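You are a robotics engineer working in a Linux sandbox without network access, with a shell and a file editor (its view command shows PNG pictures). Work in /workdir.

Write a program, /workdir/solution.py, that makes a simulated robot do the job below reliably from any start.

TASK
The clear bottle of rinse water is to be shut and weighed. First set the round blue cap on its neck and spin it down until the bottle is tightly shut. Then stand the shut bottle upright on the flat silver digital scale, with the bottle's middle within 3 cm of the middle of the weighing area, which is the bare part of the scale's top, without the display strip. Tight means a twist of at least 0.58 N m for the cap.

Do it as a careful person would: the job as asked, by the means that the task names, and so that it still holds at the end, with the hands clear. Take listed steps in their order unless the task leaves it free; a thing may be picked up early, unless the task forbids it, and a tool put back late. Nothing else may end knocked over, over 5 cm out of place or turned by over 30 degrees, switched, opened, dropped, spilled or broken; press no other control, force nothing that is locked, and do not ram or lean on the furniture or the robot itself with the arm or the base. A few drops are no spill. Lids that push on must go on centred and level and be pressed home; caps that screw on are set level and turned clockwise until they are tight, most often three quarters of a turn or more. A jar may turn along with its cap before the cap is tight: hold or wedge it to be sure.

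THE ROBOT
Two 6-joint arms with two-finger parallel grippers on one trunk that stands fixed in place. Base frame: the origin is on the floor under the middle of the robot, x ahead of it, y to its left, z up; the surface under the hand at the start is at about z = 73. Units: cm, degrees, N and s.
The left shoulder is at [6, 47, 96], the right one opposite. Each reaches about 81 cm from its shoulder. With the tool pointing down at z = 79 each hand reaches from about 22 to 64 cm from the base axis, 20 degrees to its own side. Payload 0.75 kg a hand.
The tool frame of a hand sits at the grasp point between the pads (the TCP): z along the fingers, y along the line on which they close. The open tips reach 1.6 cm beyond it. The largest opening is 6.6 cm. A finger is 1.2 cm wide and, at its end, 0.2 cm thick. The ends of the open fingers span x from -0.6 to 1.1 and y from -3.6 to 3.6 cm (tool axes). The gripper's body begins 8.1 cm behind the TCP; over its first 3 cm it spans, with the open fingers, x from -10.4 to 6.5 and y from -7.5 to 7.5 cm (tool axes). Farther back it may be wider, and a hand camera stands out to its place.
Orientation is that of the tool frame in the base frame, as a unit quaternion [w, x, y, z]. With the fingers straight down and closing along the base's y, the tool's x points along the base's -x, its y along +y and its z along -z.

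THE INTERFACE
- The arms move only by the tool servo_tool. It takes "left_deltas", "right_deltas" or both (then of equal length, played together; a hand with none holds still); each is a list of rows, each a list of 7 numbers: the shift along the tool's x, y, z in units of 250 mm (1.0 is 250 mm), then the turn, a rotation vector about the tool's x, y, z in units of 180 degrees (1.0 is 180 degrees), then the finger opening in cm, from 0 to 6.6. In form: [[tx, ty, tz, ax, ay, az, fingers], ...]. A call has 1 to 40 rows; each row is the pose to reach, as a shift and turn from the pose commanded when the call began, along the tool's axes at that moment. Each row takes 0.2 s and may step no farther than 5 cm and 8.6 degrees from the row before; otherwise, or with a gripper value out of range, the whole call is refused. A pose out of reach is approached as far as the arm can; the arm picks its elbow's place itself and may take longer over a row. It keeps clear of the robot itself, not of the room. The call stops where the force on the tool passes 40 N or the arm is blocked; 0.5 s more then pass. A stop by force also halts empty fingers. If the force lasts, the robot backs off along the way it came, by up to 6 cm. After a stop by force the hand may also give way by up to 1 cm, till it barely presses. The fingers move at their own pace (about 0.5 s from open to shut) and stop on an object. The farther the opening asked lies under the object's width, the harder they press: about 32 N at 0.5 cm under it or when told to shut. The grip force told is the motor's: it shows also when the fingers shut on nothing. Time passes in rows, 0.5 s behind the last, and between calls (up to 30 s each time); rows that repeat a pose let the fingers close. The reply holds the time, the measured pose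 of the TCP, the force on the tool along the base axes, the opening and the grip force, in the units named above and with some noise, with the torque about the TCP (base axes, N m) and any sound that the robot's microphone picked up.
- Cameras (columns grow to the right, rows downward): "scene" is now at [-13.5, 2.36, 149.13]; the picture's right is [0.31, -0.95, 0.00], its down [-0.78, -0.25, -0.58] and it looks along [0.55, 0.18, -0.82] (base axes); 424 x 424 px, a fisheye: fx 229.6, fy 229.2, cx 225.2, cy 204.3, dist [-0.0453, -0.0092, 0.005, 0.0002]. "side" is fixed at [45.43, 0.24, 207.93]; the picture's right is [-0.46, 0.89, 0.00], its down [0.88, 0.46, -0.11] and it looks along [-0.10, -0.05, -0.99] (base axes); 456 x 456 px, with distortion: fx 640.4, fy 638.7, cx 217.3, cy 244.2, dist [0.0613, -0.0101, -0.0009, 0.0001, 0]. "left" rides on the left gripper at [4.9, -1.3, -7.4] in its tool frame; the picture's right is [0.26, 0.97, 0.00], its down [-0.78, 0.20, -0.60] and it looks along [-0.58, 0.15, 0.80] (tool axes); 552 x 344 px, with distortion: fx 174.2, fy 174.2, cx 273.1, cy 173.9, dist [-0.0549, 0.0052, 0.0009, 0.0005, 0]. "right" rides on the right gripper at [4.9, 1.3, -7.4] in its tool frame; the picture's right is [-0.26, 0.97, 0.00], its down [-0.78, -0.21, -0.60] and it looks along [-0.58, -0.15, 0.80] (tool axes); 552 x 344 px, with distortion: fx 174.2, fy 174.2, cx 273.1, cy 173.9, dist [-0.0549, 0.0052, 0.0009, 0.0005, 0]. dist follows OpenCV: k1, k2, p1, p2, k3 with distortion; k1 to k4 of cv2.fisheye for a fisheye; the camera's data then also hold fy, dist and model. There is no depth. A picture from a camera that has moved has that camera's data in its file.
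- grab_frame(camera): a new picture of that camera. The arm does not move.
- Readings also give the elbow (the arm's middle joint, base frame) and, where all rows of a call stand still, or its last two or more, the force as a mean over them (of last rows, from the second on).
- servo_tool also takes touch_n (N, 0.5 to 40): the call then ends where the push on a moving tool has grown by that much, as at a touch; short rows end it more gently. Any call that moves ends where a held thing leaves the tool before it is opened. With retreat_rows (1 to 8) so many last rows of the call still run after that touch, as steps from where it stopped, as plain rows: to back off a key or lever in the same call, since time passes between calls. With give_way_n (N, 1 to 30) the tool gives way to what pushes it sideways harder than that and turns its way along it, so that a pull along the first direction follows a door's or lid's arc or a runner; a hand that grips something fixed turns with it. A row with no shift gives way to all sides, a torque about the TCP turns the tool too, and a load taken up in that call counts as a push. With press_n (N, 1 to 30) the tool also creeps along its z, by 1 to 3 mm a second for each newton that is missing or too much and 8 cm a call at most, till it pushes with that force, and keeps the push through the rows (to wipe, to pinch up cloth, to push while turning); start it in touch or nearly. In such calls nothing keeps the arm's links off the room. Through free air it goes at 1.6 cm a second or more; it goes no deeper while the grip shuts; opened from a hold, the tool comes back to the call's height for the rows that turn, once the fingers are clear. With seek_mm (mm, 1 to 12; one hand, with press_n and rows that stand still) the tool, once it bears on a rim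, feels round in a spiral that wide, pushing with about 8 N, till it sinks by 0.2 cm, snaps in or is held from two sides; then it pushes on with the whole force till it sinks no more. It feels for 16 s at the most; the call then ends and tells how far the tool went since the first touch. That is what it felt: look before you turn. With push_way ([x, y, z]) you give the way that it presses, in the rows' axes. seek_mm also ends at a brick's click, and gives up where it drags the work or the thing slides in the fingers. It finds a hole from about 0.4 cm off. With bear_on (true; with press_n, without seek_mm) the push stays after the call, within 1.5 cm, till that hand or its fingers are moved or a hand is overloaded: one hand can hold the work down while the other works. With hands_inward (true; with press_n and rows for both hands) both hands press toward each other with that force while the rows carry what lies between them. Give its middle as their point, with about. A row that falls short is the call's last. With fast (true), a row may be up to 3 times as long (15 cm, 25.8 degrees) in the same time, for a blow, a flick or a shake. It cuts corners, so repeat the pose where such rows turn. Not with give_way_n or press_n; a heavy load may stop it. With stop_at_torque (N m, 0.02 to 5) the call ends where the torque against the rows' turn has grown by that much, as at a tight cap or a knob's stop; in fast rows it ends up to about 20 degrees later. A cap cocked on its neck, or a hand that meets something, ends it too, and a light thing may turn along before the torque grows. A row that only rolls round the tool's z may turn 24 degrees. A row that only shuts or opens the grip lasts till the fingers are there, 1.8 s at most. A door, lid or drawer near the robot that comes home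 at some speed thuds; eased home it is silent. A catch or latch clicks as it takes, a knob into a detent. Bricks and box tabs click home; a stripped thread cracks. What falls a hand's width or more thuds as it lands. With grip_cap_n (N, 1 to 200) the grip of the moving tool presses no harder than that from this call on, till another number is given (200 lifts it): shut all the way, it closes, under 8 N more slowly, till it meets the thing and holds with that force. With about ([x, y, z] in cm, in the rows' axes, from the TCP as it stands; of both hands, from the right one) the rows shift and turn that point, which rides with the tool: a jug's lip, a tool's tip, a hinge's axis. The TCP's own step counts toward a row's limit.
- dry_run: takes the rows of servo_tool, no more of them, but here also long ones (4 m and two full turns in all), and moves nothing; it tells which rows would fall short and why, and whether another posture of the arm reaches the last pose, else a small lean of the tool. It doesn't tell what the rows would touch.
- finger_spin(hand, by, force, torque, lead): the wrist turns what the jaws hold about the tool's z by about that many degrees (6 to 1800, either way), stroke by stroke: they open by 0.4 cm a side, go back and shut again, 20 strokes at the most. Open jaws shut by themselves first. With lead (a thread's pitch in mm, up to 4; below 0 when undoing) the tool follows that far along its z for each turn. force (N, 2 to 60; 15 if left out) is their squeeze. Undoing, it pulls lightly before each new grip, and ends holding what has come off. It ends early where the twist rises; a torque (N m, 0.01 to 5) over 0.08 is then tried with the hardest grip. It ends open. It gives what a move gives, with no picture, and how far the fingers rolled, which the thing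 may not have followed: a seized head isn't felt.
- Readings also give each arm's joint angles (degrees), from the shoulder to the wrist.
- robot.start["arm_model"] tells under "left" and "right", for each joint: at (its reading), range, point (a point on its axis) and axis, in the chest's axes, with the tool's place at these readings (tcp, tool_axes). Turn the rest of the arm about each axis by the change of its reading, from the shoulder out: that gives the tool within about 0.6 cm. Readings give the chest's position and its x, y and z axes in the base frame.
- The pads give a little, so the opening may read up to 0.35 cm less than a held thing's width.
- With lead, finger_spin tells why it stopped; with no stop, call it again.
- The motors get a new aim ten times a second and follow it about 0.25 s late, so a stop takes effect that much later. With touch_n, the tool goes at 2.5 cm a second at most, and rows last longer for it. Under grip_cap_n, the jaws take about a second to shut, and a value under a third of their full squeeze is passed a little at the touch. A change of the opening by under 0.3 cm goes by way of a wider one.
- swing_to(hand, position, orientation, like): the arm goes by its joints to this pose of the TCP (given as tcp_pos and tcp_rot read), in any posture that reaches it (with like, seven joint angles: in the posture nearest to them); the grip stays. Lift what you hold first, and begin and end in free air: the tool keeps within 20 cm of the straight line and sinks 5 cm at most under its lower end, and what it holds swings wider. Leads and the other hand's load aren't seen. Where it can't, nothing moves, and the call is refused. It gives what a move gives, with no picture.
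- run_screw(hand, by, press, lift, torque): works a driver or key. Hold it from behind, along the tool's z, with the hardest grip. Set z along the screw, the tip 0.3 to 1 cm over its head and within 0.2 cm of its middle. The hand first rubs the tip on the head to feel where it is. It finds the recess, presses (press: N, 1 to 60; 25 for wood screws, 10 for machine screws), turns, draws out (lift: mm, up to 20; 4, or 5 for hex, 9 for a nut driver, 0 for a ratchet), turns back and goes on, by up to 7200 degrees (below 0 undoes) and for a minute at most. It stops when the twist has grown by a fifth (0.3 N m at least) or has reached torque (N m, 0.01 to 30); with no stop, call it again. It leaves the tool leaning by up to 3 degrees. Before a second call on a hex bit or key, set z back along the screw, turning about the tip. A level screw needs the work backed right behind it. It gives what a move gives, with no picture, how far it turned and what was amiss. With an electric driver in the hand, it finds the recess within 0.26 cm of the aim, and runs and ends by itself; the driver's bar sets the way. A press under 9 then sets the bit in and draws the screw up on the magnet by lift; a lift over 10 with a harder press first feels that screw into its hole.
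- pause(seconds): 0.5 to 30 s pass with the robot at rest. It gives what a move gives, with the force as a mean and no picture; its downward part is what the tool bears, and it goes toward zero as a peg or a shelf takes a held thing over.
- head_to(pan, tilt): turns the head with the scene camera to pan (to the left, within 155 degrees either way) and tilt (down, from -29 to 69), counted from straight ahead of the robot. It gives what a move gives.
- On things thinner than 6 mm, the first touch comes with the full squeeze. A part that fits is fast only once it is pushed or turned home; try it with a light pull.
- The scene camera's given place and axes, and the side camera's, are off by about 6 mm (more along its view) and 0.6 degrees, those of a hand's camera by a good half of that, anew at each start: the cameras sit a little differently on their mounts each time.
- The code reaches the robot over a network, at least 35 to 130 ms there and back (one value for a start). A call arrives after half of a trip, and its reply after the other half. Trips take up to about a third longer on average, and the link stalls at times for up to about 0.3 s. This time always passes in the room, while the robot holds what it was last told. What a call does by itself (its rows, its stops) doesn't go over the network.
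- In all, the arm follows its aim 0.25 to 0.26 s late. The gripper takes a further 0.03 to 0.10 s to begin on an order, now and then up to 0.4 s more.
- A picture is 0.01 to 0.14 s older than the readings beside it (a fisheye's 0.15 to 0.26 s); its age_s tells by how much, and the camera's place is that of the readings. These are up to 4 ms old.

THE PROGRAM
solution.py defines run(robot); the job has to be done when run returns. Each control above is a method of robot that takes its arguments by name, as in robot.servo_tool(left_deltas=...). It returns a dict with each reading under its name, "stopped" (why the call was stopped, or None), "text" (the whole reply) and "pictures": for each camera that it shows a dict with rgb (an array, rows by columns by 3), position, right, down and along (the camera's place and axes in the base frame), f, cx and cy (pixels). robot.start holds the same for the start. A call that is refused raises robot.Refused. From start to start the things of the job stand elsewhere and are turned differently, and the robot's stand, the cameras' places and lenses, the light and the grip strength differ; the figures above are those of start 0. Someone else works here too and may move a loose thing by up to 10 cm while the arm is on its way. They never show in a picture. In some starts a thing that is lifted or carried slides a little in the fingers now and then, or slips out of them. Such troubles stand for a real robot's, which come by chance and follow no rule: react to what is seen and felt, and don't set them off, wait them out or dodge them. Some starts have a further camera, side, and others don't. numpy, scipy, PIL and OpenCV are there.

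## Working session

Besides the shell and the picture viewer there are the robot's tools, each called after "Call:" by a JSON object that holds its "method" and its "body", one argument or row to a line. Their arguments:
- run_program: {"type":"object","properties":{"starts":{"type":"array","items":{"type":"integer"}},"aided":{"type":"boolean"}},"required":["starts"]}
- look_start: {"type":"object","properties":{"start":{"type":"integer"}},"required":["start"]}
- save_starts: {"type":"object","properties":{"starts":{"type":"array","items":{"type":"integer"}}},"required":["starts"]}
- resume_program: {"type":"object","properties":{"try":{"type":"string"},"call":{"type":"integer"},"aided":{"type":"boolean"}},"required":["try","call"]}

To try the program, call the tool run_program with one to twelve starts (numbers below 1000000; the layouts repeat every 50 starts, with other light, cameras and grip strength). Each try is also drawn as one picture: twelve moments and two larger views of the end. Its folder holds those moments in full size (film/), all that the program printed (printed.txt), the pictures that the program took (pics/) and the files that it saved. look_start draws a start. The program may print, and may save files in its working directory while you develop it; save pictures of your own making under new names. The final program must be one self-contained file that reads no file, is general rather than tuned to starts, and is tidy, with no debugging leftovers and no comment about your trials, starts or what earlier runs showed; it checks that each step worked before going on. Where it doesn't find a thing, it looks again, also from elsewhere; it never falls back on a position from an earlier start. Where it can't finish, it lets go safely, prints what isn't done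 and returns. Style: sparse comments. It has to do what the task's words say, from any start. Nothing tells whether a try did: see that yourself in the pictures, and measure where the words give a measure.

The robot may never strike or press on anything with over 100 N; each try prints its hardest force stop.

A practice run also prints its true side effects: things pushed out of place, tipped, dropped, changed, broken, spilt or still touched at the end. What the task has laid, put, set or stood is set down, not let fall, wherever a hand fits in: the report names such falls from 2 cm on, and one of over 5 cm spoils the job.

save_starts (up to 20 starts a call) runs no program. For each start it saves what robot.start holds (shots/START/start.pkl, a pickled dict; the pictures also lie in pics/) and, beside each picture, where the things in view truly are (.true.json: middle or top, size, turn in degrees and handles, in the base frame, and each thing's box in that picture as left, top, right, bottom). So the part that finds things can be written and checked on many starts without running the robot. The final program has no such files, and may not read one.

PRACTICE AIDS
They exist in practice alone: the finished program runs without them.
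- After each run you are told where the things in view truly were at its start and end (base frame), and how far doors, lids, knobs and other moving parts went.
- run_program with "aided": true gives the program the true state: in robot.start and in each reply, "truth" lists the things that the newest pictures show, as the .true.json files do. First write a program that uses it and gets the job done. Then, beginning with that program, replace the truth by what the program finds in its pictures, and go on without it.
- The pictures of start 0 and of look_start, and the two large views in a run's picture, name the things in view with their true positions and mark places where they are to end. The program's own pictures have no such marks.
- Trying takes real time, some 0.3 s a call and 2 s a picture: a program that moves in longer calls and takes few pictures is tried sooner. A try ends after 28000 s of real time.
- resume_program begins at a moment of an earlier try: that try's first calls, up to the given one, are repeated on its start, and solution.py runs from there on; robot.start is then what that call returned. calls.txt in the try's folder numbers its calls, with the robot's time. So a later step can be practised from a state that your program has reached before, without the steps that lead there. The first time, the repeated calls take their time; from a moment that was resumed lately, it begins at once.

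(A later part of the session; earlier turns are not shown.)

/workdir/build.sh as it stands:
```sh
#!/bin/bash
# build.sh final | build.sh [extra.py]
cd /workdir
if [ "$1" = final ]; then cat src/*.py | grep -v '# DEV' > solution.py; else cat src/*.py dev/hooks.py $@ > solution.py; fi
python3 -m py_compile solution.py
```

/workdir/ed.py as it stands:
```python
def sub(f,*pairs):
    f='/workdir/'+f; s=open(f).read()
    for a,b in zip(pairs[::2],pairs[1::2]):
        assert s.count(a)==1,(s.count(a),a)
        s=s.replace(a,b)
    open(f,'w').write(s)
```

```bash
cd /workdir && cat src/d_task.py
```

```text
# The height is that of the rim or of the cap's middle; the width is what the fingers close on.
Thing = namedtuple("Thing", "name find height width depth")
CAP = Thing("cap", find_cap, CAP_HEIGHT / 2, 4.5, -0.3)
OPEN_BOTTLE = Thing("open bottle", find_rim, BOTTLE_HEIGHT, 3.65, 0.8)
CAPPED_BOTTLE = Thing("capped bottle", find_cap, BOTTLE_HEIGHT - 0.45, 4.5, -0.4)
SHUT_BOTTLE = Thing("shut bottle", find_cap, BOTTLE_HEIGHT - 0.7, 4.5, 0.2)
WOUND_BACK = tool_axes(75, 90)


def clearance(pos, rot, bottle):
    """The least distance between the open gripper and the bottle."""
    profile = [(z, BOTTLE_RADIUS) for z in (1, 3.5, 6, 8.5)] + [(10, 2.7), (11.5, 2), (BOTTLE_HEIGHT, 2)]
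    points = (np.vstack([at_height(bottle, BENCH + z) + circle(16) * r for z, r in profile]) - pos) @ rot
    boxes = [([-10.4, -7.5, -20], [6.5, 7.5, -7]), ([-3, -6, -7], [3, 6, -2]), ([-1.5, -4.8, -2], [1.7, 4.8, 1.6])]
    return min(np.linalg.norm(points - np.clip(points, *box), axis=1).min() for box in boxes)


class Job:
    def __init__(self, robot):
        self.link = Link(robot)
        self.left, self.right = self.link.arms.values()
        self.cap = self.bottle = self.scale = self.head = None
        self.stage, self.turned = OPEN_BOTTLE, 0.0
        self.front, self.camera_shift = None, np.zeros(3)

    def floor(self, point):
        return BENCH + SCALE_HEIGHT * (self.scale.distance(point) == 0)

    def standing(self, thing, point):
        return at_height(point, self.floor(point) + thing.height)

    def overview(self, pan=0):
        if pan != self.head:
            self.link.call("head_to", pan=pan, tilt=52)
            self.head = pan
        view = View(self.link.call("grab_frame", camera="scene")["pictures"]["scene"])
        view.rot = room_rotation(view, 1)[0]
        return view

    def look_at(self, arm, point, back):
        rot = arm.steepest(point, back, 85)
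        pos = point - rot[:, 2] * back
        arm.move(at_height(pos, max(pos[2], RIM + 7)), rot, step=4, rest=1)
        return arm.look()

    def see(self, arm, thing, near, view):
        found = thing.find(view, self.standing(thing, near), 13)
        log("see", thing.name, found, getattr(view, "dbg", ""))  # DEV
        return None if found is None else arm.note(view, thing.name, found, self.standing(thing, found)[2])

    def see_from_above(self, arm, thing, near):
        near = self.standing(thing, near)
        return self.see(arm, thing, near, self.look_at(arm, near, max(12, RIM + 7 - near[2])))

    def far_cap(self, view, thing):
        """The cap's place as the head camera shows it, or None."""
        found = find_cap(view, np.array([40, 0, BENCH + thing.height]), 50)
        if found is None:
            return None
        uv = view.project(found)
        raised, low = (view.on_level(uv, BENCH + lift + thing.height)[0] for lift in (SCALE_HEIGHT, 0))
        return raised if self.floor(raised) > BENCH else low

    def locate_scale(self):
        def views():
            yield from map(self.overview, HEAD_PANS)
            if self.right.grip:
                yield from (self.look_at(self.right, np.array([42, y, BENCH]), 30) for y in (-25, -10, -40))

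        area = ((45, -15), 34) if self.scale is None else (self.scale.centre, 14)
        for view in views():
            scale = find_scale(view, *area)
            log("scale", scale and scale.pan, view.dbg, truth("scale"))  # DEV
            if scale is not None:
                self.scale = scale
                return view
        raise Failed("the scale was not found")

    def locate(self, arm, thing, last):
        def guesses():
            yield last
            for pan in HEAD_PANS:
                self.park(arm)
                view = self.overview(pan)
                if thing is not OPEN_BOTTLE:
                    yield self.far_cap(view, thing)
                if thing is not CAP:
                    yield from bottle_guesses(view)
            for y in np.sign(arm.shoulder[1]) * np.array([-12, 5, 22, 39]):
                yield from np.array([[34, y, BENCH], [50, y, BENCH]])

        for guess in guesses():
            if guess is not None and guess[0] < 65 and gap(guess, arm.shoulder) < 88:
                found = self.see_from_above(arm, thing, guess)
                if found is not None:
                    return found
        raise Failed(f"the {thing.name} was not found")

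    def withdraw(self, arm):
        pos, rot = arm.pose()
        if pos[2] < RIM + 5:
            arm.move(pos + UP * 4, rot)
            arm.move(at_height(pos - rot[:, 2] * 4, RIM + 8), rot)

    def park(self, arm):
        self.withdraw(arm)
        pos = np.array([38, arm.shoulder[1] * 0.77, RIM + 10])
        if np.linalg.norm(arm.pose()[0] - pos) > 2:
            arm.move(pos, tool_axes(arm.bearing(pos), 85), step=4.5)
        arm.current.clear()

    def close_in(self, arm, thing, place, axes_at):
        """Brings the hand just over a thing, following it if it has moved; gives its place and the hand's axes."""
        for _ in range(4):
            rot = axes_at(place)
            facing = rot if rot[2, 2] < -0.7 else arm.steepest(place + UP * 5)
            arm.move(place + UP * (5.5 - thing.depth) - facing @ PAD, facing, rest=1)
            seen = self.see(arm, thing, place, arm.look())
            if seen is not None and gap(seen, place) < 1.5:
                return seen, rot
            self.withdraw(arm)
            place = self.locate(arm, thing, place if seen is None else seen)
        raise Failed(f"the {thing.name} doesn't stay in view")

    def grasp(self, arm, thing, place, axes_at):
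        place, rot = self.close_in(arm, thing, place, axes_at)
        pos = place - UP * thing.depth - rot @ PAD
        arm.move(pos + UP * 3, rot, tries=2, within=0.3)
        arm.move(pos, rot, tries=3, within=0.2, step=0.8)
        arm.fingers(0)
        self.check_grip(arm, thing)
        arm.took_at = arm.pose()[0][2] - self.floor(place)
        return place

    def check_grip(self, arm, thing):
        if not arm.holds(thing.width):
            raise Failed(f"the {arm.name} hand has no proper hold of the {thing.name}")

    def carry(self, arm, thing, place, stops):
        """Takes a thing from where it stands through the given places, the hand swinging with the arm."""
        pos, rot = arm.pose()
        for stop in stops:
            swing = turn(UP * (arm.bearing(stop) - arm.bearing(place)))
            arm.move(stop + swing @ (pos - place), swing @ rot, tries=4, within=0.5, step=1.5,
                     load=0 if thing is CAP else BOTTLE_WEIGHT)
            self.check_grip(arm, thing)
            if thing is SHUT_BOTTLE:
                self.check_slide(arm, thing)

    def check_slide(self, arm, thing):
        view = arm.look()
        pos, rot = arm.pose()
        gripped = pos + rot @ PAD + UP * thing.depth
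        centre, _, share = fit_cap(view, [gripped - UP * drop for drop in (0, 0.9, 1.8)])
        slid = gripped[2] - centre[2]
        log("slid", slid, share)  # DEV
        if share > 0.4 and slid > 0.7:
            arm.took_at += slid
            raise Failed("the bottle has slid in the fingers")

    def release(self, arm):
        """Opens the hand; what it carries is set down first."""
        pos, rot = arm.pose()
        if arm is self.right and arm.took_at is not None:
            self.bottle = self.standing(self.stage, pos)
        with suppress(Failed):
            if arm.opening < 1:
                arm.move(pos + UP * 3, rot)
            elif arm.took_at is not None:
                down = at_height(pos, self.floor(pos) + arm.took_at - 0.2)
                arm.move(down, rot, step=0.4)
                if arm.pose()[0][2] > down[2] + 0.4 and arm.reading("force")[2] < 12:
                    arm.move(down, rot, step=0.4)
        arm.took_at = None
        arm.current.clear()
        if arm.grip < OPEN:
            arm.fingers(OPEN)

    def side_spot(self):
        return self.standing(CAP, np.array([self.front + 11, max(30, self.bottle[1] + 17), 0]))

    def cap_axes(self, place):
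        """The hand straight down if reach and the bottle allow it, else leaning."""
        arm = self.left
        for pitch in (90, 70, 55):
            headings = (10, 30, -10, 50, -30, 70, 90) if pitch == 90 else arm.bearing(place) + np.array([0, -25, 25, -50, 50])
            room = [min(clearance(place + UP, rot, self.bottle), arm.slack(place + UP * 6, rot) - 1.5, 1.5)
                    for rot in (tool_axes(heading, pitch) for heading in headings)]
            log("room", pitch, np.array(room))  # DEV
            if max(room) > 0.6:
                return tool_axes(headings[np.argmax(room)], pitch)
        raise Failed("the hand can't get at the cap")

    def pick_cap(self):
        arm = self.left
        for _ in range(2):
            self.cap = self.grasp(arm, CAP, self.locate(arm, CAP, self.cap), self.cap_axes)
            place, self.cap, rot = self.cap, self.side_spot(), arm.pose()[1]
            free = all(clearance(p + UP * 3, rot, self.bottle) > 0.5 for p in np.linspace(place, self.cap, 8))
            lift = UP * (2.2 if free else BOTTLE_HEIGHT + 3)
            self.carry(arm, CAP, place, [place + lift, self.cap + lift])
            if rot[2, 2] < -0.99:
                return
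            self.release(arm)
            self.withdraw(arm)
        raise Failed("the cap can't be taken from above")

    def within_reach(self, place):
        return (self.left.slack(place, WOUND_BACK) > 5.5 and gap(place, self.right.shoulder) < 64
                and place[0] > NEAREST_HOLD and self.floor(place) == BENCH)

    def work_spot(self):
        spot = np.array([max(self.front + 6, NEAREST_HOLD + 1.5), -5, RIM])
        while spot[1] < 15 and (self.left.slack(spot, WOUND_BACK) < 8 or self.scale.distance(spot) < 7):
            spot[1] += 0.5
        return spot

    def move_bottle(self, target):
        """Carries the bottle just clear of the bench, and of the scale where the way leads to it."""
        arm, thing = self.right, self.stage

        def axes_at(place):
            return tool_axes(arm.bearing(place), arm.carrying_pitch(np.linspace(place, at_height(target(), RIM), 4) + UP * 2))

        place = self.bottle = self.grasp(arm, thing, self.bottle, axes_at)
        low, high = (BENCH + thing.height + 1.2 + z for z in (0, SCALE_HEIGHT))
        for _ in range(3):
            goal = target()
            way = np.linspace(place, goal, 30)
            away = self.scale.distance(way)
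            over = away <= np.clip(away[0] - 0.3, 0, 7)
            stops = [at_height(place, low)] if place[2] < low and not over[0] else []
            if over.any():
                rise = way[max(over.argmax() - 1, 0)]
                stops += [at_height(rise, low)] * len(stops) + [at_height(rise, high)]
            stops.append(at_height(goal, high if over.any() else low))
            self.carry(arm, thing, place, stops)
            place = stops[-1]
            if away[-1] == 0:
                self.locate_scale()
            if gap(target(), goal) < 1.5:
                break
        arm.look()  # DEV
        self.release(arm)
        self.withdraw(arm)

    def hold_bottle(self):
        arm = self.right
        self.bottle, rot = self.close_in(arm, self.stage, self.bottle, lambda place: tool_axes(arm.bearing(place), 0))
        if self.left.slack(self.bottle, WOUND_BACK) < 3 or self.bottle[0] < NEAREST_HOLD - 1.5:
            raise Failed("the bottle stands where the two hands can't work on it")
        pos = at_height(self.bottle, BENCH + 11.5)
        arm.move(pos - rot[:, 2] * 7 + UP * 4, rot)
        arm.move(pos - rot[:, 2] * 4.5, rot, tries=2, within=0.3)
        arm.move(pos, rot, step=1.2)
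        arm.move(pos - UP * 1.4, rot, tries=2, within=0.25, step=0.8)
        self.grip_shoulder()

    def grip_shoulder(self):
        """The body is too wide for the jaws, so they bear down on the shoulder and pinch it there."""
        arm = self.right
        arm.grip = 0
        arm.servo([[0] * 6 + [OPEN]] * 8 + [[0] * 7] * 3, press_n=10, push_way=[1, 0, 0], bear_on=True)
        if arm.opening < 5.6:
            raise Failed("the bottle's shoulder is not between the fingers")

    def free_shoulder(self):
        """Even open, the jaws stick on the shoulder, so the left hand holds the bottle down as they rise."""
        arm = self.right
        pos, rot = arm.pose()
        if rot[2, 2] < -0.25 or pos[2] > RIM - 1:
            return
        if pos[2] < BENCH + 10.5:
            if not self.left_on_top():
                self.empty_left()
                self.take_top()
            self.left.servo([[0] * 7] * 6, press_n=10, bear_on=True)
        if arm.grip == 0:
            arm.steer(arm.aim[0] + UP * 4.5, arm.aim[1], step=1)
        arm.grip = OPEN
        pos, rot = at_height(pos, BENCH + 11.2), tool_axes(arm.bearing(pos), 0)
        arm.move(pos, rot, tries=6, within=0.4, step=1)
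        if arm.pose()[0][2] < pos[2] - 0.6:
            raise Failed("the right hand doesn't come off the bottle")
        arm.move(pos - rot[:, 2] * 7, rot, step=1.5)

    def held_cap(self, view):
        """Where the cap sits in the left hand, and its axes, in tool axes."""
        pos, rot = self.left.pose()
        centre, tilt, share = fit_cap(view, [pos + rot[:, 2]], rot=rot, held=True)
        log("held", (centre - pos) @ rot, tilt, share)  # DEV
        if share < 0.6 or abs(tilt) > 20 or not self.left.holds(CAP.width):
            raise Failed("the cap is not properly in the fingers")
        return (centre - pos) @ rot, turn([0, tilt, 0])

    def cap_is_on(self):
        held = self.held_cap(self.left.look())[0]
        pos, rot = self.left.pose()
        log("cap on?", (pos + rot @ held)[2])  # DEV
        return (pos + rot @ held)[2] < RIM + 0.55

    def set_cap(self):
        arm = self.left
        self.held_cap(arm.look())
        arm.move(at_height(arm.pose()[0], RIM + 7), arm.pose()[1])
        for _ in range(8):
            arm.move(self.bottle + UP * 7 - WOUND_BACK[:, 0] * 3, WOUND_BACK, rest=1)
            view = arm.look()
            rim = find_rim(view, self.bottle, 3)
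            if rim is None:
                raise Failed("the rim is not in the left hand's view")
            self.bottle = arm.note(view, OPEN_BOTTLE.name, rim, RIM)
            # Only downward from here: a joint that reverses would throw the press sideways.
            for over in (3, 1.7, 0.4):
                held, tilt = self.held_cap(view if over > 2 else arm.look())
                rot = WOUND_BACK @ tilt.T
                arm.move(self.bottle + UP * (CAP_HEIGHT / 2 + over) - rot @ held, rot, step=min(over, 1.5), rest=1)
            arm.servo([[0] * 7] * 10, press_n=8, seek_mm=5)
            if self.cap_is_on():
                self.stage, self.turned, arm.took_at = CAPPED_BOTTLE, 0.0, None
                return
            arm.move(arm.pose()[0] + UP * 3.5, arm.pose()[1])
        raise Failed("the cap doesn't go onto the neck")

    def regrip_cap(self):
        arm = self.left
        arm.ease()
        arm.fingers(CAP.width + 1.5)
        pos = arm.pose()[0]
        centre, _, share = fit_cap(arm.look(), [pos - UP])
        log("cap at", centre, centre - pos, share)  # DEV
        if share < 0.6 or gap(centre, self.bottle) > 2:
            raise Failed("the cap is not where it was set")
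        arm.move(centre + UP, WOUND_BACK, tries=3, within=0.2)
        arm.fingers(0)
        self.check_grip(arm, CAP)
        if self.right.opening < 6.1:
            self.grip_shoulder()

    def screw(self):
        arm = self.left
        for _ in range(10):
            self.regrip_cap()
            arm.ease(1.3)
            before = arm.joints[5]
            stopped = arm.ease(1.3, 110, swing=5, stop_at_torque=0.25)
            self.turned += before - arm.joints[5]
            if stopped and self.turned < 180:
                # A cap that binds this early sits askew.
                arm.ease(1.3, -25, swing=5)
            elif stopped and self.tighten():
                self.stage = SHUT_BOTTLE
                return
        raise Failed("the cap doesn't get tight")

    def tighten(self):
        arm = self.left
        self.regrip_cap()
        twists = [0.0]
        while len(twists) < 20 and np.mean(twists[-2:]) < TWIST_AIMED:
            arm.servo([[0, 0, 0, 0, 0, 3 / 180, 0]])
            twists.append(arm.reading("torque")[2])
        log("twists", self.turned, np.array(twists))  # DEV
        arm.ease()
        self.right.look()  # DEV
        return np.mean(twists[-3:]) > TWIST_NEEDED or np.mean(twists[-2:]) >= TWIST_AIMED

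    def left_on_top(self):
        return self.left.took_at is None and self.left.holds(self.stage.width)

    def take_top(self):
        self.withdraw(self.left)
        self.bottle = self.grasp(self.left, self.stage, self.bottle, lambda place: WOUND_BACK)
        self.left.took_at = None

    def empty_left(self):
        arm = self.left
        if arm.took_at is not None and arm.opening > 1 and gap(arm.pose()[0], self.cap) > 3:
            self.withdraw(arm)
            arm.move(at_height(self.cap, RIM + 7), WOUND_BACK)
        self.release(arm)

    def clear_hands(self):
        self.free_shoulder()
        self.release(self.right)
        self.empty_left()
        self.park(self.left)
        self.park(self.right)

    def shut(self):
        view = self.locate_scale()
        self.bottle = self.locate(self.right, self.stage, self.bottle)
        if self.front is None:
            self.front = max(bench_edge(view), min(self.bottle[0] - 14, self.scale.centre[0] - 21))
            log("front", self.front)  # DEV
        if self.stage is OPEN_BOTTLE:
            self.park(self.right)
            self.pick_cap()
            self.bottle = self.locate(self.right, self.stage, self.bottle)
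            if not self.within_reach(self.bottle) and gap(self.bottle, self.work_spot()) > 2:
                self.move_bottle(self.work_spot)
            self.hold_bottle()
            self.set_cap()
        else:
            self.hold_bottle()
            self.take_top()
        self.screw()

    def pan(self):
        """The middle of the weighing area as the right hand's camera would place it."""
        return self.scale.pan + self.camera_shift

    def off_centre(self):
        """How far the upright bottle stands from the middle of the weighing area."""
        view = self.locate_scale()
        seen = self.far_cap(view, self.stage)
        self.bottle = self.locate(self.right, self.stage, self.bottle if seen is None else seen)
        log("off centre", self.bottle - self.scale.pan, seen is not None and seen - self.scale.pan)  # DEV
        if seen is not None and gap(seen, self.bottle) < 2.5:
            self.camera_shift = at_height(self.bottle - seen, 0)
        return gap(self.bottle, self.pan())

    def weigh(self):
        for allowed in (1.8, 1.8, 2.5):
            if self.off_centre() < allowed:
                return
            self.move_bottle(self.pan)
            self.park(self.right)
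        raise Failed("the bottle is not in the middle of the weighing area")

    def persist(self, step, tries):
        for _ in range(tries):
            try:
                self.clear_hands()
                step()
                return True
            except Failed as trouble:
                print(trouble)
                log("TROUBLE", trouble); [self.link.call("grab_frame", camera=c) for c in ("left", "right", "scene")]  # DEV
        return False


def run(robot):
    job = Job(robot)
    job.left.look()
    job.right.look()
    if not job.persist(job.shut, 6):
        print("Not done: the bottle is neither tightly shut nor on the scale.")
    elif not job.persist(job.weigh, 6):
        print("Not done: the bottle is shut, but doesn't stand in the middle of the scale.")
    if not job.persist(lambda: None, 3):
        print("Not done: the hands are not clear.")
    job.overview()  # DEV
```

```bash
cd /workdir && cat dev/hooks.py && cat ed.py && cat rep.py && cat lg.sh && ls runs | tail -15
```

```text
import pickle
np.set_printoptions(suppress=True,linewidth=200,precision=2)
_log=None; _n=[0]; _T={}
def log(*a):
    global _log
    if _log is None: _log=open('log.txt','w')
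    print(*[round(float(x),2) if isinstance(x,(float,np.floating)) else x for x in a],file=_log,flush=True)
def truth(name):
    t=_T.get({'rim':'lab bottle','open bottle':'lab bottle','capped bottle':'cap','shut bottle':'cap','scale':'digital scale pan'}.get(name,name))
    return '' if t is None else f"T{t.get('centre',t.get('top'))} y{t.get('yaw')} t{t.get('tilt')}"
def record(control,args,r,link):
    _n[0]+=1
    for t in r.get('truth') or []: _T[t['name']]=t
    if control=='grab_frame':
        d={k:v for k,v in link.state.items() if k!='pictures'}; d['pic']=r['pictures'][args['camera']]
        d['cal']={h:(a.offsets,a.mount) for h,a in getattr(link,'arms',{}).items()}
        pickle.dump(d,open(f"v{_n[0]:03d}_{args['camera']}.pkl",'wb')); log(f"#{_n[0]} pic",args['camera'],*((truth('cap'),truth('rim')) if r.get('truth') else ())); return
    h=args.get('hand') or ('left' if 'left_deltas' in args else 'right')
    extra=[l for l in r['text'].split('\n') if not l.startswith(('t:','left_','right_','chest','head','left joints','right joints'))]
    o={k:v for k,v in args.items() if 'deltas' not in k}
    a=getattr(link,'arms',{}).get(h); oh='left' if h=='right' else 'right'
    log(f"  #{_n[0]} t{r['t']}",'' if control=='servo_tool' else control,h[0],o or '',*((a.pose()[0],'j6',a.joints[5]) if a else ()),'F',r[h+'_force'],'Mz',r[h+'_torque'][2],'w',r[h+'_opening'],r[h+'_grasp_force'],'|',r[oh+'_opening'],r[oh+'_torque'][2],r[oh+'_force'][2],r['stopped'] or '',*[e for e in extra if not r['stopped'] or r['stopped'] not in e])
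def sub(f,*pairs):
    f='/workdir/'+f; s=open(f).read()
    for a,b in zip(pairs[::2],pairs[1::2]):
        assert s.count(a)==1,(s.count(a),a)
        s=s.replace(a,b)
    open(f,'w').write(s)
import sys,glob,re,pickle,numpy as np
for r in sorted(sum([glob.glob(f'/workdir/runs/{a}*') for a in sys.argv[1:]],[]),key=lambda r:(r.split('_')[0],int(r.split('start')[-1]))):
    L=[re.sub(r' \]',']',re.sub(r'\[ ','[',re.sub(' +',' ',l.rstrip()))) for l in open(r+'/log.txt')]
    out=[]
    for i,l in enumerate(L):
        if 'passed its limit' in l and not l.startswith('TR'): out.append('FSTOP'+l.split()[0])
        if 'left the tool' in l and not l.startswith('TR'): out.append('SLIP'+l.split()[0])
        if 'swing_to' in l: out.append('SWING'+l.split()[0])
        if 'push_way' in l: out.append('hold '+re.search(r' w (\S+ \S+)',l)[1])
        if l.startswith('cap on?'): out.append('on '+l.split()[-1])
        if l.startswith('held') and abs(float(l.split()[-2]))>4 and 'tilt' not in ' '.join(out[-1:]): out.append('tilt '+l.split()[-2])
        if l.startswith('twists'): out.append(l[7:]+' rw '+L[i-1].split('|')[1].split()[0])
        if l.startswith('slid') and (abs(float(l.split()[1]))>0.45 or float(l.split()[2])<0.7): out.append(l)
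        if l.startswith('off centre'): last=l
        if l.startswith('see') and 'None' in l: out.append('MISS '+l[4:9]+[k for k in L[:i] if ' pic ' in k][-1].split()[0])
        if l.startswith('scale None'): out.append('NOSCALE')
        if l.startswith('TROUBLE'): out.append('\n   !! '+[k for k in L[:i] if k.lstrip().startswith('#')][-1][:42]+' '+l[8:110]+' '+str([k.split(' ',3)[-1] for k in L[i:] if ' pic ' in k][2:3])+'\n   ')
    print('==',r.split('/')[-1],'; '.join(out),locals().pop('last',''),*[l for l in open(r+'/printed.txt') if l.startswith('Not')])
#!/bin/bash
# lg.sh run [from-pattern] [n]
sed 's/  */ /g; s/\[ /[/g; s/ \]/]/g; s/; the commanded pose is now the measured one//' /workdir/runs/$1/log.txt | grep -A${3:-1000} -m1 -- "${2:-.}" | cut -c1-${W:-190}
021_start20
021_start6
021_start9
022_start13
022_start21
022_start23
022_start24
022_start25
022_start26
022_start29
022_start31
022_start34
022_start36
022_start38
022_start39
```

```bash
cd /workdir && cp -r src src_022 && python3 -c "
from ed import sub
sub('src/d_task.py','RIM + 0.55','RIM + 0.8')
" && ./build.sh && grep -h 'cap on?' runs/02[0-2]*/log.txt | awk '{print $3}' | sort -n | tr '\n' ' '
```

```text
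86.29 86.35 86.36 86.37 86.39 86.4 86.41 86.42 86.42 86.43 86.44 86.45 86.45 86.46 86.47 86.49 86.5 86.51 86.52 86.55 86.6 86.61 86.74 86.81 86.85 87.12 87.13 
```

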